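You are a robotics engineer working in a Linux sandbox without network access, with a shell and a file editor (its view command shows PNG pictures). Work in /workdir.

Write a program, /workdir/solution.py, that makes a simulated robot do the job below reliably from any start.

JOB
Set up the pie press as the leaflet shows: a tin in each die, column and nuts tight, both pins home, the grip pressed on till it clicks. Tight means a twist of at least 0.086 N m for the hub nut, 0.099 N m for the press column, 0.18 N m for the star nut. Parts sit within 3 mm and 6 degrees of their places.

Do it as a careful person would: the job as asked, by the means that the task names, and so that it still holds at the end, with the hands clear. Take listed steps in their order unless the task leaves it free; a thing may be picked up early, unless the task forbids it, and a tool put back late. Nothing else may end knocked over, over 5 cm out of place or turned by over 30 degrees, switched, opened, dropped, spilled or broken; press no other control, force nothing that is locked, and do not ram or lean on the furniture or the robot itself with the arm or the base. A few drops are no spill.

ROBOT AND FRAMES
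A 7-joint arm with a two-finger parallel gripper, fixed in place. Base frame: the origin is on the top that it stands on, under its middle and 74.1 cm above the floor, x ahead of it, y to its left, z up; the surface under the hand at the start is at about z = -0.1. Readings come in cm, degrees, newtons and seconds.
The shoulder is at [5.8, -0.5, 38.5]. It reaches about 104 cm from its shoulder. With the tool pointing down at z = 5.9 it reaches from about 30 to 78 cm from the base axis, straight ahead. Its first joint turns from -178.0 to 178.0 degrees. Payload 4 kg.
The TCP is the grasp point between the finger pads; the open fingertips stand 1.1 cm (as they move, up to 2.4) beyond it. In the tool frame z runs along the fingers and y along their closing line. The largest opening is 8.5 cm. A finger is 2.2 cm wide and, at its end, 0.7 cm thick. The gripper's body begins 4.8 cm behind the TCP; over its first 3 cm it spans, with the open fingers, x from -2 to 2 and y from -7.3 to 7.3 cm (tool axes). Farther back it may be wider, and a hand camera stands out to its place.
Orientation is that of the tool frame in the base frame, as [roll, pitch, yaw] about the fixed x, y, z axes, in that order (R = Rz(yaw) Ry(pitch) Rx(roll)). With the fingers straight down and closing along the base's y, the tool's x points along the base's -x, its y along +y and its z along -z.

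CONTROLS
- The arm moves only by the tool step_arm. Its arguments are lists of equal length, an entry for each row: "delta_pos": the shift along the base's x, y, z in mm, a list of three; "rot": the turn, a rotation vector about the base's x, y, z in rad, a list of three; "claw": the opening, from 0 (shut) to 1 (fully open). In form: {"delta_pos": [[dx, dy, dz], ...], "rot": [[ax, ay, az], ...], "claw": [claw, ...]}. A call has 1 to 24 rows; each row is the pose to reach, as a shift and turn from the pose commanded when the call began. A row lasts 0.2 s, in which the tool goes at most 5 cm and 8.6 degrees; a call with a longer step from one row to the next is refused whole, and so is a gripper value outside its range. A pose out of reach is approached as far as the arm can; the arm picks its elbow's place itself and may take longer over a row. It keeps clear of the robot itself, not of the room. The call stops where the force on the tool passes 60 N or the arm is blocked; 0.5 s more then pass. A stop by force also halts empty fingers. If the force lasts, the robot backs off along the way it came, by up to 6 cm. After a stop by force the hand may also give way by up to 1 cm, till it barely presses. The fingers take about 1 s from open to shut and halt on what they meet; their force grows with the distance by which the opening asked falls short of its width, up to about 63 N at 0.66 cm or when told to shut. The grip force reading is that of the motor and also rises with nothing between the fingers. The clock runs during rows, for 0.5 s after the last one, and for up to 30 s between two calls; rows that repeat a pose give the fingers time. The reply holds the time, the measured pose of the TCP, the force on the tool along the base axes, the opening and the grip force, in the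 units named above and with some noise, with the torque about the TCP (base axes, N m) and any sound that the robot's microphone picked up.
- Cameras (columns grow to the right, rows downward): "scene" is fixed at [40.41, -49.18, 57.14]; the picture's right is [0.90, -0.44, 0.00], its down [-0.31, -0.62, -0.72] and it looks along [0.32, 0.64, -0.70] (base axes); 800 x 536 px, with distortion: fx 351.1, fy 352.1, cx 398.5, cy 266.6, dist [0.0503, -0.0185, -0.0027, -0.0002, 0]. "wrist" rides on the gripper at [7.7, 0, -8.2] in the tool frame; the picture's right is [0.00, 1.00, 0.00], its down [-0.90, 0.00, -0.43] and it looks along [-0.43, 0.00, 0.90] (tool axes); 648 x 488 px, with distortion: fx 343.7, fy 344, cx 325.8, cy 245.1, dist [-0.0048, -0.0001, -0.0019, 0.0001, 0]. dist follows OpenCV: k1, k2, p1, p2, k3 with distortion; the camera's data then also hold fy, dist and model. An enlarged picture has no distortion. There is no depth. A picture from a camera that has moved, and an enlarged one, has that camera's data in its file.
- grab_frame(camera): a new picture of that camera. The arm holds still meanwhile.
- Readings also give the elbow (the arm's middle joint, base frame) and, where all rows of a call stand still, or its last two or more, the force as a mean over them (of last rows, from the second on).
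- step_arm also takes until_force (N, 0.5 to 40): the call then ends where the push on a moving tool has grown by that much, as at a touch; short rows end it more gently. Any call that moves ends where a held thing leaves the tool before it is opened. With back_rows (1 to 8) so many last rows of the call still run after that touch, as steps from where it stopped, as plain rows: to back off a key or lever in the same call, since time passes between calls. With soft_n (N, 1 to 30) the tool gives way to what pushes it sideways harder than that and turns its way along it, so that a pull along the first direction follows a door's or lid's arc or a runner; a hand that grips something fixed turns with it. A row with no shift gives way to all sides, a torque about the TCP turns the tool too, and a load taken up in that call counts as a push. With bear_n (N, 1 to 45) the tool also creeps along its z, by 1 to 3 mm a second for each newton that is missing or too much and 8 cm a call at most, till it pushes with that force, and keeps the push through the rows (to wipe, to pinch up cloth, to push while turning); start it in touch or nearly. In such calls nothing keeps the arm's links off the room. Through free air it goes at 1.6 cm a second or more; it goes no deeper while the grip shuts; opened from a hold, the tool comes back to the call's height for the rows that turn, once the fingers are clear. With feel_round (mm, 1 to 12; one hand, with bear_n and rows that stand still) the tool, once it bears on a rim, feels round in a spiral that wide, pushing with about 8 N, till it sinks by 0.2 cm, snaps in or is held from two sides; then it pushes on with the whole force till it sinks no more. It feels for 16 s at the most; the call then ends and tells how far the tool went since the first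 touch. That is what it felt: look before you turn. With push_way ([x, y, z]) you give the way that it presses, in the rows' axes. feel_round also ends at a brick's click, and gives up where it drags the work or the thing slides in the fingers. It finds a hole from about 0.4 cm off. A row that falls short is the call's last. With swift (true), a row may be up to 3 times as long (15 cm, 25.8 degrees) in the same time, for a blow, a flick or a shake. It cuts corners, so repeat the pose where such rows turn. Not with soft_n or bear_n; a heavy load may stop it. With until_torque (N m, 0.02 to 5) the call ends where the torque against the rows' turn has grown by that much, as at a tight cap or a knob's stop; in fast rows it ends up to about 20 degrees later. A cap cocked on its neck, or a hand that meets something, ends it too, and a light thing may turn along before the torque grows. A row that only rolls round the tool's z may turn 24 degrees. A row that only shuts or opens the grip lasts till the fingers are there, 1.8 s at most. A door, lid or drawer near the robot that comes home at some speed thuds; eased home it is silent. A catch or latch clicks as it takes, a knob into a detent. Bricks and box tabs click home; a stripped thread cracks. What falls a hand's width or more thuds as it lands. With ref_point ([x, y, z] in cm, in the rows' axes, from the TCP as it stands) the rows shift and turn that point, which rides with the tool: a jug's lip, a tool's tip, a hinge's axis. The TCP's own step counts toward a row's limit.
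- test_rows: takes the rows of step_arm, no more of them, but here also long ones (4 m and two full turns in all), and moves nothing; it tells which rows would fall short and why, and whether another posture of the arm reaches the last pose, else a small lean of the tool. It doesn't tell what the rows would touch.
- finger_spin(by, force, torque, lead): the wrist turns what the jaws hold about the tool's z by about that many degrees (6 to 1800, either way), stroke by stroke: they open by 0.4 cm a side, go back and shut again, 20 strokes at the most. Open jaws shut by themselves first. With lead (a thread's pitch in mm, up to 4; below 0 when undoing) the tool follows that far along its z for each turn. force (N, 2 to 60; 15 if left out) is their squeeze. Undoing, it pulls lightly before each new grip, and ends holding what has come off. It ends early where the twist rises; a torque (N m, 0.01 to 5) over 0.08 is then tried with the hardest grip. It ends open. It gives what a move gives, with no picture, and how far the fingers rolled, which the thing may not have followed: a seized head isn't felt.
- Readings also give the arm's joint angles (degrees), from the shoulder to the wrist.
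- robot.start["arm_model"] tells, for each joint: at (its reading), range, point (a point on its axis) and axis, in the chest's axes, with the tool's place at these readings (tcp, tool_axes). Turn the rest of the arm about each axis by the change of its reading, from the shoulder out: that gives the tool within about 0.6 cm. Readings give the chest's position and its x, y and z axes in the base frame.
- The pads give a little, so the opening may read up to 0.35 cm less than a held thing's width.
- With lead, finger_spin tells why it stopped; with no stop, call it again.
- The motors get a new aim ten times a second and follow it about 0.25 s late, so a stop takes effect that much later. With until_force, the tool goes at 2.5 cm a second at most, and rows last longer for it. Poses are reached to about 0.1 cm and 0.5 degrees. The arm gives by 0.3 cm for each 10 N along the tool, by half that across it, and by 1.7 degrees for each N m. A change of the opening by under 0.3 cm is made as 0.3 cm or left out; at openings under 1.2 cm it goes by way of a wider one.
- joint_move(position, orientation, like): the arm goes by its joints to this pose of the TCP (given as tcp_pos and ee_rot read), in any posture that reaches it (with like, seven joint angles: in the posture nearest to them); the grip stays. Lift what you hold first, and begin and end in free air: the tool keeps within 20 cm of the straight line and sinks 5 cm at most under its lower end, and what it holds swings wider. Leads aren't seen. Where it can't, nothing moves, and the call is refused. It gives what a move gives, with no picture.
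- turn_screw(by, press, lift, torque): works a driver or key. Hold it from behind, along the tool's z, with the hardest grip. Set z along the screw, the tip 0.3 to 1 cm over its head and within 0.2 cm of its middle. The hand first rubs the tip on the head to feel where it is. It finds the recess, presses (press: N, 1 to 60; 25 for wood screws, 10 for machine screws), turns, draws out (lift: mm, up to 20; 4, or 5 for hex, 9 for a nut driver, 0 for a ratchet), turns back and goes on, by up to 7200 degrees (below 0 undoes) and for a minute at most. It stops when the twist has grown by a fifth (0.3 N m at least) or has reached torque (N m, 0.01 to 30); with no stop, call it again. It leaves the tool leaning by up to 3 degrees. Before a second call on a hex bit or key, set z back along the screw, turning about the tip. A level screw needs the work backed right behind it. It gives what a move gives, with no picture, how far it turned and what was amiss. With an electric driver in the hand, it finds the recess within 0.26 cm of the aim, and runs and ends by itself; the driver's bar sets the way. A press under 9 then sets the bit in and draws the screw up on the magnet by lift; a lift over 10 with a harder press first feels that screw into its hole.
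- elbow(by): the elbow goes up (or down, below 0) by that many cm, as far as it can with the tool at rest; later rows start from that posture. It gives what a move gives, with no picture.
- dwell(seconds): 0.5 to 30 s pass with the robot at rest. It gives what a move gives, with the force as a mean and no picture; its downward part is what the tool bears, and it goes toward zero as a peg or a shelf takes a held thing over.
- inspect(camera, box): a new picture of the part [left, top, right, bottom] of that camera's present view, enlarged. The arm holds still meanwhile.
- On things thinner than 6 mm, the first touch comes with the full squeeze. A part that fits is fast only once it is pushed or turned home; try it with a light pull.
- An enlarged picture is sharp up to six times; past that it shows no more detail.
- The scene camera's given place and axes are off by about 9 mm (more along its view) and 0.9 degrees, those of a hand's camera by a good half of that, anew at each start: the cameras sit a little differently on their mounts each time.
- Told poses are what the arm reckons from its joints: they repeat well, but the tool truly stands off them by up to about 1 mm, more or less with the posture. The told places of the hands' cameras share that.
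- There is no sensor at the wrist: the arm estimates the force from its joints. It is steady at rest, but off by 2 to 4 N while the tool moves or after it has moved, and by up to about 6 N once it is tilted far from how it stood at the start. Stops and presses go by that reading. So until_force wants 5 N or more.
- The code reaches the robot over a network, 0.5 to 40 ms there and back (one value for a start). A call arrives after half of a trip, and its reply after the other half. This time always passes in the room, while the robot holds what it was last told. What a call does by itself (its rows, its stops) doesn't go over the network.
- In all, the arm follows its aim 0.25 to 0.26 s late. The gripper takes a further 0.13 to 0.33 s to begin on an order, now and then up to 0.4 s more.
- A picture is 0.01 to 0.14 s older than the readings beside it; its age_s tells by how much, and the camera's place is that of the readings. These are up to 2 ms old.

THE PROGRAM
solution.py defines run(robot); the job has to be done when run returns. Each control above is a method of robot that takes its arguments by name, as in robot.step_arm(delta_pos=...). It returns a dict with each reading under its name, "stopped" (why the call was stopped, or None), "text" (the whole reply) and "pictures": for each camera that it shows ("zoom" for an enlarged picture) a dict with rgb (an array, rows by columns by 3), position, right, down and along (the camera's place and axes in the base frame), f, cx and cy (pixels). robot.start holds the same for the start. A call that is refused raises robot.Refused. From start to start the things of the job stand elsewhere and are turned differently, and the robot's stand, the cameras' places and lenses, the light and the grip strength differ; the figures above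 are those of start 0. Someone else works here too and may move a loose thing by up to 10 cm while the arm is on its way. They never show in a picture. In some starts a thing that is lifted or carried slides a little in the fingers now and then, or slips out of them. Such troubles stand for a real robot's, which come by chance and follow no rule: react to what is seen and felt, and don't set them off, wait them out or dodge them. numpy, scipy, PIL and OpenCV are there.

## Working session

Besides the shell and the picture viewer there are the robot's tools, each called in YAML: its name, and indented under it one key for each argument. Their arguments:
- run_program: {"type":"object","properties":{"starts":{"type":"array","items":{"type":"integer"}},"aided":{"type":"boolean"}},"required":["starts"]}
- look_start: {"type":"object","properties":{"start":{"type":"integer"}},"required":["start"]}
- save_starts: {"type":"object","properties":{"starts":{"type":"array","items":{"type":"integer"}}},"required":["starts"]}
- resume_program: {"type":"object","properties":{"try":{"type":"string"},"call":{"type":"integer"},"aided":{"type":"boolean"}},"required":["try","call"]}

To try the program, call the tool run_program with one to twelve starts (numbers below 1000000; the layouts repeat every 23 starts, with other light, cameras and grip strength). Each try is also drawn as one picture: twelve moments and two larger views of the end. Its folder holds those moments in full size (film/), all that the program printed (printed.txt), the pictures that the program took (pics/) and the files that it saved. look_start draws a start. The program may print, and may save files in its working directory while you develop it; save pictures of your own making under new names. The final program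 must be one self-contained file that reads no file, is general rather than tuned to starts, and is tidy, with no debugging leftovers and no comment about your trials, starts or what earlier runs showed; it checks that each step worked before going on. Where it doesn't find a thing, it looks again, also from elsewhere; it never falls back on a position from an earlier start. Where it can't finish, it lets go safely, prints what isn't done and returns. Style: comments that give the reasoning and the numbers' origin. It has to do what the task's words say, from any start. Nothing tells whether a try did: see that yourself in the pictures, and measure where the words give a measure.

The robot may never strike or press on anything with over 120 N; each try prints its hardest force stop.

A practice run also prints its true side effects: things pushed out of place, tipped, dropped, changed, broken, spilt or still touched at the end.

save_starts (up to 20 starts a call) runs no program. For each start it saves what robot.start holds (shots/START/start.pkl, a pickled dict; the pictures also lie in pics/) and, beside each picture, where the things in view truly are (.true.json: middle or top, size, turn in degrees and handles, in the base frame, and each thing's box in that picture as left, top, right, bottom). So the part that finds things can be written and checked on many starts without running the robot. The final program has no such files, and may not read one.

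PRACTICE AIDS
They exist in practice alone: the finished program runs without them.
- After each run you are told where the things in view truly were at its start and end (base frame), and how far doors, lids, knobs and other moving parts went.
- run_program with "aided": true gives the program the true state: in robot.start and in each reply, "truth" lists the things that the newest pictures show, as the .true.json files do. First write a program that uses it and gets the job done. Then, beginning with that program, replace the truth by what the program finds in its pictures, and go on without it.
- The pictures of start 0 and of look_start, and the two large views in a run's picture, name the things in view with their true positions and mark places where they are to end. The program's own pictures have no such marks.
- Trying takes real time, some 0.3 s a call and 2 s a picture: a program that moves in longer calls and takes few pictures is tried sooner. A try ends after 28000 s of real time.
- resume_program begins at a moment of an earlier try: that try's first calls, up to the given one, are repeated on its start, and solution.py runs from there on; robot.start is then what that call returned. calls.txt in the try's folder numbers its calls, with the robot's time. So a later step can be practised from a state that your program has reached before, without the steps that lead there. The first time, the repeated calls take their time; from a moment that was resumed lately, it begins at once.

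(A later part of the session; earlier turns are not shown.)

```bash
cd /workdir && wc -l src/*.py dev/*.py && cat dev/tail.py dev/drop.py dev/b.sh
```

```text
# Notes (pie press)
Leaflet (tmp/leaflet.png): 1 plate; 2 column on stud; 3 sleeve on column + washer on spindle; 4 turntable; 5 hub nut + index pin;
6 four dies; 7 four tins; 8 punch in the tin next to the column; 9 head over column+punch stem; 10 lever in the head's slot + star nut;
11 pivot pin (from the index pin's side); 12 grip on the lever tang (click).
Kit layout on the board is the same in all starts; board yaw 128..143 deg, shifted; far die at the limit of reach (104 cm). Start 3 does not run.
Arm = Kinova Gen3 + Robotiq 2F-85. dev/lib0.py + dev/eN.py -> solution.py for experiments.
    84 src/10_base.py
   149 src/20_solids.py
    88 src/30_kit.py
   240 src/40_vision.py
   221 src/50_arm.py
   165 src/60_plan.py
   209 src/65_room.py
   306 src/70_bench.py
   459 src/80_job.py
    22 dev/defs2.py
    17 dev/drop.py
     9 dev/e1.py
    30 dev/e2.py
    42 dev/e3.py
   203 dev/e4.py
    14 dev/e5.py
     7 dev/ed.py
    18 dev/ev.py
    13 dev/h1.py
    24 dev/h2.py
    30 dev/lib.py
    77 dev/lib0.py
     8 dev/m.py
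    29 dev/o1.py
    31 dev/o2.py
    42 dev/o3.py
    14 dev/o4.py
    81 dev/off.py
    17 dev/p1.py
     7 dev/p2.py
    23 dev/p3.py
    12 dev/s1.py
    35 dev/sim.py
    11 dev/t1.py
    24 dev/t2.py
    23 dev/t3.py
   151 dev/tail.py
  2935 total

# ======================= development tail (not part of the final program) =======================
import copy,pickle,time,functools,os,traceback
np.set_printoptions(precision=2,suppress=True,linewidth=250)
log=functools.partial(print,file=open('log.txt','w',buffering=1))
J=[None]; NP=[0]; T0=time.time(); DEPTH=[0]
def six(P): return np.r_[place(P),turn_between(np.eye(4),P)]
def name_of(shape): return next((k.lower() for k,v in globals().items() if v is shape and k.isupper()),'?')
def dump(view,tag,items,extra={}):
    NP[0]+=1; im=np.uint8(view.image)
    for (sh,P,oth),col in zip(items,[(255,0,255),(0,255,0),(0,255,255)]*9):
        p,n,w=view.outline(sh,P,oth,8)
        for q in view.pixels(apply(inv(view.pose)@P,p)): cv2.circle(im,(int(q[0]*8),int(q[1]*8)),9,col,-1,cv2.LINE_AA,3)
    v=copy.copy(view); v.image=cv2.imencode('.jpg',np.uint8(v.image),[cv2.IMWRITE_JPEG_QUALITY,97,cv2.IMWRITE_JPEG_SAMPLING_FACTOR,cv2.IMWRITE_JPEG_SAMPLING_FACTOR_444])[1]; v.smooth=v.maps=None; v.hand=(J[0].arm.width,v.hand[1])
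    tag=f'{NP[0]:03d}_{tag.replace(" ","")}'
    pickle.dump((v.__dict__,[P for _,P,_ in items],dict(state(),truth=J[0].arm.robot.truth,**extra)),open(f'v{tag}.pkl','wb')); cv2.imwrite(f'o{tag}.jpg',im[...,::-1],[cv2.IMWRITE_JPEG_QUALITY,80])
    return NP[0]
def state():
    j=J[0]
    return dict(board=j.board,mount=j.eye.mount,on_tool=j.eye.on_tool,poses={n:b.pose for n,b in j.bodies.items()},fixed=list(j.fixed_to_press),held=j.held and j.held.name,grasp=j.grasp,tool=j.arm.pose,plate_seen=j.plate_seen,marks={n:(b.lost_at,b.seat) for n,b in j.bodies.items() if isinstance(b,Part)})
def truth(part,pose):
    j=J[0]; c=part.middle(pose); key=part.name.rstrip(' 1234')
    t=[t for t in j.arm.robot.truth if t['name'].endswith(key)]
    if not t: return ''
    t=min(t,key=lambda t:norm(t['centre']-c)); return f"T{(t['centre']-c)@j.board[:3,:3]} tilt {t['tilt']} yaw {t['yaw']}"
SKIP=('t','force','width','grasp_force','mean force','torque','text','truth','pictures','tcp_pos','ee_rot','elbow','chest position','chest axes','joint angles',"joints allow a turn about the tool's z of",'arm_model','stops so far','hardest press of base, trunk or arm so far')
class Spy:
    def __init__(s,robot):
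        s.r=robot; s.start=robot.start; s.Refused=robot.Refused; s.last={}; s.n=FIRST; s.truth=[]; s.note(robot.start,'start',{})
    def note(s,r,name,k):
        odd={k:(v[:130] if isinstance(v,str) else v) for k,v in r.items() if v is not None and k not in SKIP and not k.startswith('stopped in') and 'times; it has' not in k}
        if 'until_force' in k and 'changed' in str(r['stopped']): odd.pop('stopped')
        if odd or name in('joint_move','elbow'): log('  !call',s.n,name,odd,r.get('joint angles'),r.get('elbow'))
        if r.get('pictures'): s.truth=r.get('truth',[])
        j=J[0]
        for t in r.get('truth',[]) if r.get('pictures') else []:
            old=s.last.setdefault(t['name'],[]); c=vec(*t['centre'])
            if j and j.bodies and old and min(norm(c-o) for o in old)>.4 and min(norm(c-(b.middle(j.arm.pose@j.grasp) if b is j.held else b.middle())) for b in j.bodies.values() if t['name'].endswith(b.name.rstrip(' 1234')) or b.name=='plate')>.4:
                log('  !moved',s.n,t['name'],apply(inv(j.board),c),t['tilt'],t['yaw'])
            old.append(c)
    def __getattr__(s,name):
        def f(**k):
            try: r=getattr(s.r,name)(**k)
            except s.Refused as e: log('NOTE refused',name,e); raise
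            s.n+=1; s.note(r,name,k); return r
        return f
def wrap_method(cls,name):
    def deco(g):
        f=getattr(cls,name); setattr(cls,name,lambda s,*a,**k:g(lambda:f(s,*a,**k),s,*a,**k))
    return deco
LOC=[]; _locate=locate
def locate(view,shape,pose,others,frame,leeway):
    P,q=_locate(view,shape,pose,others,frame,leeway); LOC.append((view,shape,P,others,q,six(inv(frame)@P@inv(pose)@frame))); del LOC[:-12]; return P,q
@wrap_method(Bench,'measure')
def _(f,s,part,pose,frame,likely,*a):
    del LOC[:]; P=f(); tag='h' if part is s.held else 's'
    n=dump(LOC[0][0],tag+part.name,[l[1:4] for l in LOC]+[(part.shape,pose,LOC[0][3])]*(P is None))
    wide=P is None or P is not LOC[0][2]
    log(f' {tag}{n}',part.name,[round(l[4],2) for l in LOC],LOC[0][5],*(['WIDE' if P is not None else 'NONE',next((l for l in LOC if l[2] is P),LOC[-1])[5]] if wide else []),truth(part,pose if P is None else P)); return P
@wrap_method(Bench,'survey')
def _(f,s):
    f(); log('survey',[round(l[4],2) for l in LOC],six(s.board),six(s.eye.mount))
def rel(s,part,P): return f"{apply(inv(s.board),part.middle(P))} ax{P[:3,2]@s.board[:3,:3]}"
@wrap_method(Bench,'changed_spots')
def _(f,s):
    h=f(); v=VIEW[0]; n=dump(v,'scene',[([Loop(1.5,np.eye(4))],shift(p)) for p in h]); pickle.dump((np.uint8(s.before.image),np.uint8(v.image)),open(f'pair{n}.pkl','wb'))
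    log(f' HINTS{n}',*[f'{apply(inv(s.board),p).round()}{c:.2f}' for p,c in zip(h,v.change_at(h,s.before) if len(h) else [])]); return h
@wrap_method(Arm,'unwind_above')
def _(f,s,pose,sw):
    log('NOTE unwind',sw,np.int32(s.reply['joint angles'])); return f()
@wrap_method(Bench,'visit')
def _(f,s,part):
    log(' visit',part.name); return f()
@wrap_method(Bench,'search')
def _(f,s,part,*a):
    if part.lost_at is None: return
    log('SEARCH',part.name,'call',s.arm.robot.n,'lost',rel(s,part,part.lost_at)); f(); log(' FOUND',part.name,rel(s,part,part.pose),truth(part,part.pose))
REF=[]
@wrap_method(Bench,'refine')
def _(f,s,part,views,*a):
    P,q=f(); REF.append((views[-1],P,q)); return P,q
@wrap_method(Bench,'candidates')
def _(f,s,part,view,spot,**k):
    del REF[:]; t=time.process_time(); g=f(); n=dump(view,'g'+part.name,[(part.shape,P,[]) for P in g[:2]],dict(spot=spot,**k))
    log(f'  g{n}',apply(inv(s.board),spot),np.sort([r[2] for r in REF])[::-1][:4],*([rel(s,part,g[0]),truth(part,g[0])] if g else []),'cpu',round(time.process_time()-t)); return g
@wrap_method(Bench,'cross_check')
def _(f,s,part,*a):
    del REF[:]; P=f(); v,Q,q=REF[-1]; log(f"  x{dump(v,'x'+part.name,[(part.shape,Q,[])])}",round(q,2),truth(part,Q),'' if P is None or norm(turn_between(P,Q))<1e-6 else 'snapped'); return P
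@wrap_method(Bench,'withdraw')
def _(f,s):
    old=s.plate_seen; f(); l=LOC[-1]
    if old is not None: log(' plate',round(l[4],2),six(inv(old)@l[2])[[0,1,5]],'' if old is s.plate_seen else f"NOTE shifted {dump(l[0],'plate',[l[1:4]])}")
    name=s.fixed_to_press[-1]; save(name if name not in SAVED else f'c{s.arm.robot.n+1}'); SAVED.add(name)
    if name==UNTIL: raise Enough()
SAVED=set()
@wrap_method(Fitter,'take')
def _(f,s,part,tr):
    l,t=lean_and_twist(part.pose@tr.tool); log('take',part.name,'hold',part.holds.index(tr.hold),'lean',round(norm(l)),'twist',round(t),'cost',round(float(tr.cost),1),'load',round(shoulder_load(part.pose@tr.tool,part.mass),2),'call',s.arm.robot.n); return f()
@wrap_method(Fitter,'drag_out')
def _(f,s,part):
    log('NOTE drag',part.name,rel(s,part,part.pose),'call',s.arm.robot.n); return f()
@wrap_method(Assembly,'sight_head')
def _(f,s):
    f(); log('  head at',six(inv(s.press)@s.bodies['head'].pose),'board yaw',round(heading(s.press[:3,0]),1))
@wrap_method(Fitter,'move_over')
def _(f,s,part,tr):
    log('NOTE move over',part.name,rel(s,part,part.pose),'->',rel(s,part,tr.end)); return f()
@wrap_method(Fitter,'lift')
def _(f,s):
    r=s.arm.reply; log(' gripped',r['width'],r['grasp_force'],r['force'],np.int32(r['joint angles'])); f()
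@wrap_method(Fitter,'push')
def _(f,s,goal,*a):
    f0=vec(*s.arm.reply['force']); out=f(); r=s.arm.reply; log(' push',*a,apply(inv(goal),place(s.arm.pose@s.grasp)),'STOP' if r['stopped'] else '','dF',(r['force']-f0)@goal[:3,:3],r['width'],r['grasp_force'],'call',s.arm.robot.n); return out
VIEW=[None]
@wrap_method(Eye,'picture')
def _(f,s,*a):
    VIEW[0]=f(); return VIEW[0]
@wrap_method(Assembly,'offer')
def _(f,s,goal,depth,guides):
    g=f(); d=g@inv(goal); n=dump(VIEW[0],'f'+s.held.name,[(b.shape,d@b.pose,s.screens(b,place(g))) for b in map(s.bodies.get,guides)]) if guides else ''
    log(f' offer{n}',apply(inv(goal),place(g)),np.int32(s.arm.reply['joint angles'])); return g
@wrap_method(Fitter,'let_go')
def _(f,s):
    log('LET GO call',s.arm.robot.n); return f()
class Enough(Exception): pass
def save(tag):
    j=J[0]; j.arm.follow([j.arm.aim]); tag=tag.replace(' ','')
    log('=== state',tag,'call',j.arm.robot.n,'t',j.arm.reply['t'],'real',round(time.time()-T0))
    pickle.dump((state(),{c:dict(p,rgb=p['rgb'].shape) for c,p in j.arm.robot.start['pictures'].items()}),open(f'state_{tag}.pkl','wb'))
def restore(j,st):
    j.board,j.eye.mount,j.eye.on_tool,j.fixed_to_press=st['board'],st['mount'],st['on_tool'],list(st['fixed']); j.bodies=lay_out(j.board)
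    for n,p in st['poses'].items():
        if n in j.bodies: j.bodies[n].pose=p
    j.plate_seen=st.get('plate_seen')
    for n,m in st.get('marks',{}).items(): j.bodies[n].lost_at,j.bodies[n].seat=m
_print=print
def print(*a): _print(*a); log('PRINT',*a)
_run=run; _init=Bench.__init__
def __init(s,robot): _init(s,robot); J[0]=s
Bench.__init__=__init
def run(robot):
    robot=Spy(robot)
    if RESUME:
        st,pics=pickle.load(open(RESUME,'rb')); robot.start['pictures']={c:dict(p,rgb=np.zeros(p['rgb'],np.uint8)) for c,p in pics.items()}
        Bench.survey=lambda s:(restore(s,st),globals().get('prepare',lambda j:0)(s))
    else:
        sv=Bench.survey; Bench.survey=lambda s:(sv(s),save('survey'),globals().get('prepare',lambda j:0)(s))
    try: _run(robot)
    except Enough: pass
    except Exception: log(traceback.format_exc()); raise
    log('END real',round(time.time()-T0))
# practice only: opens the fingers early in the first carry of chosen parts, to exercise the recovery
FIRSTS=globals().get('FIRSTS',[0,0,0,6,14,14]); BUDGET=globals().get('BUDGET',5400)
def prepare(j):
    rng=np.random.default_rng(int(abs(j.board[0,3])*1e4)); names=[n for n,_ in j.steps()]; first=rng.choice(FIRSTS)
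    todo={n for n in names[first:] if n[:3] not in('die','tin') or rng.uniform()<.4}; log('DROPS',first,sorted(todo))
    bring=j.bring; spy=j.arm.robot; armed=[0]
    def b(pose):
        if j.held.name in todo: todo.remove(j.held.name); armed[0]=1
        return bring(pose)
    j.bring=b; step=spy.__getattr__('step_arm')
    def step_arm(delta_pos,rot,claw,**o):
        if time.time()-T0>BUDGET: raise Enough()
        if not armed[0]: return step(delta_pos=delta_pos,rot=rot,claw=claw,**o)
        armed[0]=0; k=int(min(rng.triangular(0,3,13),max(0,len(claw)-6))); n=min(len(claw),k+4); log('NOTE injected drop',j.held.name,'row',k)
        step(delta_pos=delta_pos[:n],rot=rot[:n],claw=claw[:k]+[min(1,(j.hold.width+.6)/8.5)]*(n-k))
        r=step(delta_pos=[[0,0,0]],rot=[[0,0,0]],claw=claw[:1]); r['stopped']='the held thing left the tool'; return r
    spy.step_arm=step_arm
#!/bin/bash
# b.sh [UNTIL] [RUN STATE] ; env X=extra python file.  Builds solution.py with the dev tail; prints the call to resume from.
cd /workdir; R=None; F=0
if [ -n "$2" ]; then d=$(ls -d runs/$2*|head -1); R="'/workdir/$d/state_$3.pkl'"; F=$(grep "=== state $3 " $d/log.txt | awk '{print $5}'); echo resume $d call $F; grep "=== state $3 " $d/log.txt; awk -v f=$F '$1>=f-1&&$1<=f+1' $d/calls.txt; fi
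(cat src/*.py dev/tail.py; echo "RESUME=$R; FIRST=$F; UNTIL='${1:-end}'"; [ -n "$X" ] && cat $X) > solution.py
python3 -m py_compile solution.py
```

```bash
cd /workdir && cat src/10_base.py src/20_solids.py src/30_kit.py
```

```text
from collections import Counter, namedtuple
from contextlib import suppress
from functools import cache, cached_property, partial

import cv2
import numpy as np
from scipy.optimize import least_squares
from scipy.spatial.transform import Rotation


# ---------------------------------------------------------------------------
# Poses. Lengths are in cm and angles in degrees; a pose is a 4 x 4 matrix.
# ---------------------------------------------------------------------------

X, Y, Z = np.eye(3)


def vec(*values):
    return np.array(values, float)


def norm(v):
    return float(np.linalg.norm(v))


def unit(v):
    return np.asarray(v, float) / max(norm(v), 1e-12)


def shift(*offset):
    """A pure shift, given as three numbers or as one vector."""
    pose = np.eye(4)
    pose[:3, 3] = offset if len(offset) == 3 else offset[0]
    return pose


def turn(rotvec):
    """A pure turn, given as its axis times its angle."""
    pose = np.eye(4)
    pose[:3, :3] = cv2.Rodrigues(np.radians(np.asarray(rotvec, float)))[0]
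    return pose


def turn_about(point, rotvec):
    return shift(point) @ turn(rotvec) @ shift(-np.asarray(point, float))


def inv(pose):
    out = np.eye(4)
    out[:3, :3] = pose[:3, :3].T
    out[:3, 3] = -pose[:3, :3].T @ pose[:3, 3]
    return out


def apply(pose, points):
    return np.asarray(points, float) @ pose[:3, :3].T + pose[:3, 3]


def place(pose):
    return pose[:3, 3].copy()


def turn_between(start, goal):
    """The turn (axis times angle, outer axes) that takes one pose's attitude to another's."""
    return Rotation.from_matrix(goal[:3, :3] @ start[:3, :3].T).as_rotvec(degrees=True)


def swing(start, goal):
    """The least turn that takes one direction to another."""
    axis = np.cross(start, goal)
    return unit(axis) * np.degrees(np.arctan2(norm(axis), np.dot(start, goal)))


def heading(v):
    return float(np.degrees(np.arctan2(v[1], v[0])))


def wrap(angle, period=360.0):
    return (angle + period / 2) % period - period / 2


def level(pose):
    """The pose with its z turned upright."""
    return shift(place(pose)) @ turn(heading(pose[:3, 0]) * Z)


# ---------------------------------------------------------------------------
# Solids. Each gives the points of its edges as seen from an eye, with their
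# tangents, and tells which points it hides from that eye.
# ---------------------------------------------------------------------------

SKIN = 0.012    # a sight line has to cut this deep into a solid to count as hidden


def line_points(a, b, gap):
    count = max(2, int(norm(b - a) / gap + 0.37))
    share = (np.arange(count)[:, None] + 0.5) / count
    return a + share * (b - a), np.tile(unit(b - a), (count, 1))


def circle_points(radius, z, gap):
    count = max(16, int(2 * np.pi * radius / gap))
    angle = np.arange(count) * 2 * np.pi / count
    c, s = np.cos(angle), np.sin(angle)
    return np.c_[radius * c, radius * s, np.full(count, z)], np.c_[-s, c, np.zeros(count)]


class Lathe:
    """A turned solid. The profile lists (radius, height) anticlockwise: out along the bottom, up
    the outside, in along the top. Its corners listed in `soft` show no edge."""

    def __init__(self, profile, pose=np.eye(4), soft=()):
        self.profile, self.pose, self.soft = np.array(profile, float), pose, soft

    def edges(self, eye, gap):
        found = [circle_points(r, z, gap) for i, (r, z) in enumerate(self.profile)
                 if r > 0 and i not in self.soft]
        away, bearing = np.hypot(eye[0], eye[1]), np.arctan2(eye[1], eye[0])
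        for (r0, z0), (r1, z1) in zip(self.profile, self.profile[1:]):
            if z1 - z0 < 0.25:
                continue
            # A cone's outline lies where its tangent plane passes through the eye.
            at_eye = r0 + (r1 - r0) * (eye[2] - z0) / (z1 - z0)
            if abs(at_eye) < away:
                for side in (-1, 1):
                    angle = bearing + side * np.arccos(at_eye / away)
                    out = vec(np.cos(angle), np.sin(angle), 0)
                    found.append(line_points(r0 * out + z0 * Z, r1 * out + z1 * Z, gap))
        return found

    def surface(self, gap):
        rings = [self.profile]
        for a, b in zip(self.profile, self.profile[1:]):
            if norm(b - a) > 1.5 * gap:
                rings.append(line_points(a, b, gap)[0])
        return np.vstack([circle_points(r, z, gap)[0] for r, z in np.vstack(rings)])

    def hides(self, points, eye):
        ray = eye - points
        length = np.linalg.norm(ray, axis=1)
        ray /= length[:, None]
        (px, py, pz), (dx, dy, dz) = points.T, ray.T
        hidden = np.zeros(len(points), bool)
        for (r0, z0), (r1, z1) in zip(self.profile, np.roll(self.profile, -1, 0)):
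            if abs(z1 - z0) < 1e-3:
                t = (z0 - pz) / np.where(abs(dz) < 1e-9, 1e-9, dz)
                r = np.hypot(px + t * dx, py + t * dy)
                hidden |= (t > 4 * SKIN) & (t < length) & (r > min(r0, r1)) & (r < max(r0, r1) - SKIN)
            elif max(r0, r1) > 0:
                slope = (r1 - r0) / (z1 - z0)
                r = r0 - SKIN * np.sign(z1 - z0) + slope * (pz - z0)
                a = dx ** 2 + dy ** 2 - (slope * dz) ** 2 + 1e-12
                b = px * dx + py * dy - r * slope * dz
                root = b ** 2 - a * (px ** 2 + py ** 2 - r ** 2)
                for side in (-1, 1):
                    t = (side * np.sqrt(np.maximum(root, 0)) - b) / a
                    z = pz + t * dz
                    hidden |= (root > 0) & (t > 4 * SKIN) & (t < length) & (z > min(z0, z1)) & (z < max(z0, z1))
        return hidden


class Block:
    """A box between two corners; one that is not `sharp` only hides things."""

    def __init__(self, low, high, pose=np.eye(4), sharp=True):
        self.low, self.high = np.minimum(low, high).astype(float), np.maximum(low, high).astype(float)
        self.pose, self.sharp = pose, sharp

    def edges(self, eye, gap):
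        found = []
        for axis in range(3) if self.sharp else ():
            for corner in ((0, 0, 0), (0, 0, 1), (0, 1, 0), (0, 1, 1)):
                a = np.where(np.roll(corner, axis), self.high, self.low)
                b = a.copy()
                b[axis] = self.high[axis]
                found.append(line_points(a, b, gap))
        return found

    def surface(self, gap):
        axes = [np.linspace(a, b, int((b - a) / gap) + 2) for a, b in zip(self.low, self.high)]
        points = np.stack(np.meshgrid(*axes), -1).reshape(-1, 3)
        return points[((points == self.low) | (points == self.high)).any(1)]

    def hides(self, points, eye):
        ray = eye - points + 1e-9
        a, b = (self.low + SKIN - points) / ray, (self.high - SKIN - points) / ray
        enter, leave = np.minimum(a, b).max(1), np.maximum(a, b).min(1)
        return (enter < leave) & (leave > 0) & (leave < 1)


class Loop:
    """A closed line on a surface, such as a hole's mouth: a circle, or a wavy one with `lobes`."""

    def __init__(self, radius, pose, lobes=0, wave=0.0):
        self.radius, self.pose, self.lobes, self.wave = radius, pose, lobes, wave

    def edges(self, eye, gap):
        points = circle_points(self.radius, 0.0, gap)[0]
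        angle = np.arctan2(points[:, 1], points[:, 0])
        points *= 1 + self.wave / self.radius * np.cos(self.lobes * angle)[:, None]
        tangents = np.roll(points, -1, 0) - np.roll(points, 1, 0)
        return [(points, tangents / np.linalg.norm(tangents, axis=1)[:, None])]

    def surface(self, gap):
        return self.edges(None, gap)[0][0]

    def hides(self, points, eye):
        return np.zeros(len(points), bool)


def all_edges(shape, eye, gap):
    """Edge points and tangents of a shape (a list of solids), hidden or not, in its own frame."""
    points, tangents = [], []
    for solid in shape:
        for p, t in solid.edges(apply(inv(solid.pose), eye), gap):
            points.append(apply(solid.pose, p))
            tangents.append(t @ solid.pose[:3, :3].T)
    return np.vstack(points), np.vstack(tangents)


def surface_of(shape, gap=0.5):
    return np.vstack([apply(solid.pose, solid.surface(gap)) for solid in shape])


def hidden_by(bodies, points, eye):
    """Which of the points any of the bodies, pairs of shape and pose, hides from the eye."""
    hidden = np.zeros(len(points), bool)
    for shape, pose in bodies:
        for solid in shape:
            back = inv(pose @ solid.pose)
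            left = np.flatnonzero(~hidden)
            hidden[left] = solid.hides(apply(back, points[left]), apply(back, eye))
    return hidden


# ---------------------------------------------------------------------------
# The kit. Sizes were measured by fitting these solids to enlarged pictures
# taken from several sides. The press frame has its origin at the spindle's
# foot on the base plate, y toward the column's stud and z up. Each part's own
# z is its axis and points up when the part stands as in the leaflet.
# ---------------------------------------------------------------------------

BOARD = -1.75           # top of the wooden board that the parts lie on
BOARD_LOW, BOARD_HIGH = vec(-43.0, -17.5, BOARD - 1.5), vec(43.0, 16.0, BOARD)
SIDE_WALL = 72.0        # the table stands in a corner, whose side wall is a little beyond this x
COLUMN_Y = 11.8         # stud for the column
DIE_RING = 5.4          # radius on which the turntable carries the dies
BUSH = vec(4.95, -4.95, 0)      # hole in the plate for the index pin
PIVOT = vec(0, -3.22, 5.19)     # cross hole of the head, in the head's frame
Z_TO_X, Z_TO_FRONT = turn(90 * Y), turn(90 * X)

PLATE = [Block((-9.5, -9.5, -1.5), (9.5, 14.5, 0)), Loop(0.8, shift(BUSH)), Loop(0.365, shift(BUSH))]
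SPINDLE = [Lathe([(0, 0), (0.6, 0), (0.6, 3.72), (0.45, 3.87), (0.39, 3.87), (0.39, 4.96), (0.3, 5.06),
                  (0, 5.06)], soft=(2, 4))]
STUD = [Lathe([(0, 0), (0.49, 0), (0.49, 1.31), (0.4, 1.42), (0, 1.42)], shift(0, COLUMN_Y, 0))]

COLUMN = [Lathe([(0, 0), (1.69, 0), (1.69, 0.79), (1.095, 0.79), (1.095, 13.1), (0.89, 13.31), (0.39, 13.31),
                 (0.39, 14.47), (0.3, 14.57), (0, 14.57)], soft=(4,))]
SLEEVE = [Lathe([(1.135, 0), (1.6, 0), (1.6, 6.16), (1.25, 6.2), (1.135, 6.08)])]
WASHER = [Lathe([(0.635, 0.05), (2.0, 0.05), (2.0, 0.25), (1.95, 0.3), (0.69, 0.3), (0.635, 0.25)], soft=(0, 3, 5))]
TURNTABLE = ([Lathe([(0.62, 0), (8.5, 0), (8.5, 1.0), (1.48, 1.0), (1.48, 3.5), (0.62, 3.5)])]
             + [Loop(2.335, turn(90 * k * Z) @ shift(DIE_RING, 0, 1.0)) for k in range(4)]
             + [Loop(0.33, turn(90 * k * Z) @ shift(BUSH + Z)) for k in range(4)])
HUB_NUT = [Lathe([(0.43, 0), (0.92, 0), (0.92, 0.63), (1.47, 0.63), (1.47, 1.72), (1.375, 1.8), (0.43, 1.8)])]
INDEX_PIN = [Lathe([(0, 0), (0.15, 0), (0.3, 0.2), (0.3, 2.4), (0.8, 2.4), (0.8, 4.05), (0.65, 4.2), (0, 4.2)],
                   soft=(2, 5))]
DIE = [Lathe([(0, 0), (2.18, 0), (2.3, 0.12), (2.3, 0.8), (2.87, 0.8), (2.87, 2.69), (2.37, 2.69),
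              (1.83, 1.18), (0, 1.18)])]
TIN = [Lathe([(0, 0), (1.73, 0), (2.44, 2.08), (2.7, 2.08), (2.7, 2.16), (2.395, 2.16), (1.67, 0.08),
              (0, 0.08)], soft=(2, 3))]
PUNCH = [Lathe([(0, 0), (1.45, 0), (2.155, 2.56), (0.6, 2.56), (0.6, 9.48), (0.48, 9.6), (0, 9.6)], soft=(4,))]
HEAD = ([Lathe([(1.13, 0), (1.79, 0), (1.79, 6.37), (1.28, 6.37), (1.13, 6.22)]),
         Lathe([(0.64, 0), (1.395, 0), (1.395, 2.33), (0.84, 2.33), (0.64, 2.16)], shift(0, -6.4, 0)),
         Block((-1.09, -1.42, 0), (1.09, -5.55, 2.33)), Block((-1.09, -1.42, 2.33), (1.09, -4.3, 4.42)),
         Block((-1.09, -1.42, 4.42), (1.09, -2.42, 6.05))]
        + [Block((side * 0.575, -2.42, 4.42), (side * 1.09, -4.3, 6.05)) for side in (-1, 1)]
        + [Loop(0.32, shift(PIVOT + side * 1.09 * X) @ Z_TO_X) for side in (-1, 1)])
STAR_NUT = [Lathe([(0.43, 0), (0.9, 0), (0.9, 0.24), (1.45, 0.48), (1.45, 0.72), (1.45, 0.96), (1.45, 1.2),
                   (1.45, 1.44), (1.45, 1.66), (1.36, 1.78), (0.43, 1.78)], soft=range(2, 10)),
            Loop(1.536, shift(1.78 * Z), 6, 0.173), Loop(1.625, shift(1.68 * Z), 6, 0.173),
            Loop(1.625, shift(0.61 * Z), 6, 0.173)]
# The lever's origin is its cross hole; it points along -y, as it does in the press.
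LEVER = ([Block((-0.465, 0.7, -0.7), (0.465, -5.2, 0.7)),
          Lathe([(0, 5.2), (0.395, 5.2), (0.395, 7.48), (0.28, 7.6), (0, 7.6)], Z_TO_FRONT, soft=(2,))]
         + [Loop(0.335, shift(side * 0.48 * X) @ Z_TO_X) for side in (-1, 1)])
# The pivot pin's origin is its tip, the grip's is its mouth.
PIVOT_PIN = [Lathe([(0, 0), (0.145, 0), (0.3, 0.2), (0.3, 3.2), (0.8, 3.2), (0.8, 4.85), (0.645, 5.0), (0, 5.0)],
                   soft=(2, 5))]
GRIP = [Lathe([(0.41, 0), (1.05, 0), (1.05, 2.59), (1.285, 8.16), (0.895, 8.9), (0, 8.9), (0, 2.59),
               (0.41, 2.59)], soft=(3, 7))]


# ---------------------------------------------------------------------------
# The hand, as boxes in the tool frame.
# ---------------------------------------------------------------------------

FULL_OPENING = 8.5


def fingertip(opening):
    """How far the fingertips stand beyond the TCP. They swing on 5.75 cm links, which gives
    the stated 1.1 cm when open and 2.4 cm when nearly shut."""
    return np.sqrt(5.75 ** 2 - (opening / 2 - 0.57) ** 2) - 3.3


def hand_shape(opening):
    half, tip = opening / 2, fingertip(opening)
    boxes = [((-2.0, -7.3, -10.0), (2.0, 7.3, -4.8)),       # body with the finger links
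             ((-3.8, -2.7, -15.0), (3.8, 2.7, -8.5)),       # round housing, as two boxes
             ((-2.7, -3.8, -15.0), (2.7, 3.8, -8.5)),
             ((-4.6, -3.3, -35.0), (4.6, 3.3, -14.0)),      # wrist, likewise
             ((-3.3, -4.6, -35.0), (3.3, 4.6, -14.0)),
             ((-5.3, -1.6, -11.5), (-3.0, 1.6, -7.9)),      # block opposite the camera
             ((3.0, -2.4, -14.0), (10.6, 2.4, -7.2)),       # hand camera on its bracket
             ((3.0, -4.6, -19.0), (8.5, 4.6, -13.0))]       # housing on the wrist
    for side in (-1, 1):
        boxes += [((-1.1, side * half, tip - 3.8), (1.1, side * (half + 0.75), tip)),
                  ((-1.1, side * half, tip - 3.8), (1.1, side * (half + 1.3), tip - 1.2)),
                  ((-1.95, side * (half + 0.15), -4.8), (1.95, side * (half + 1.4), tip - 3.8)),
                  ((-1.4, side * (half + 1.4), -4.8), (1.4, side * (half + 3.15), tip - 3.8))]
    return [Block(low, high, sharp=False) for low, high in boxes]
```

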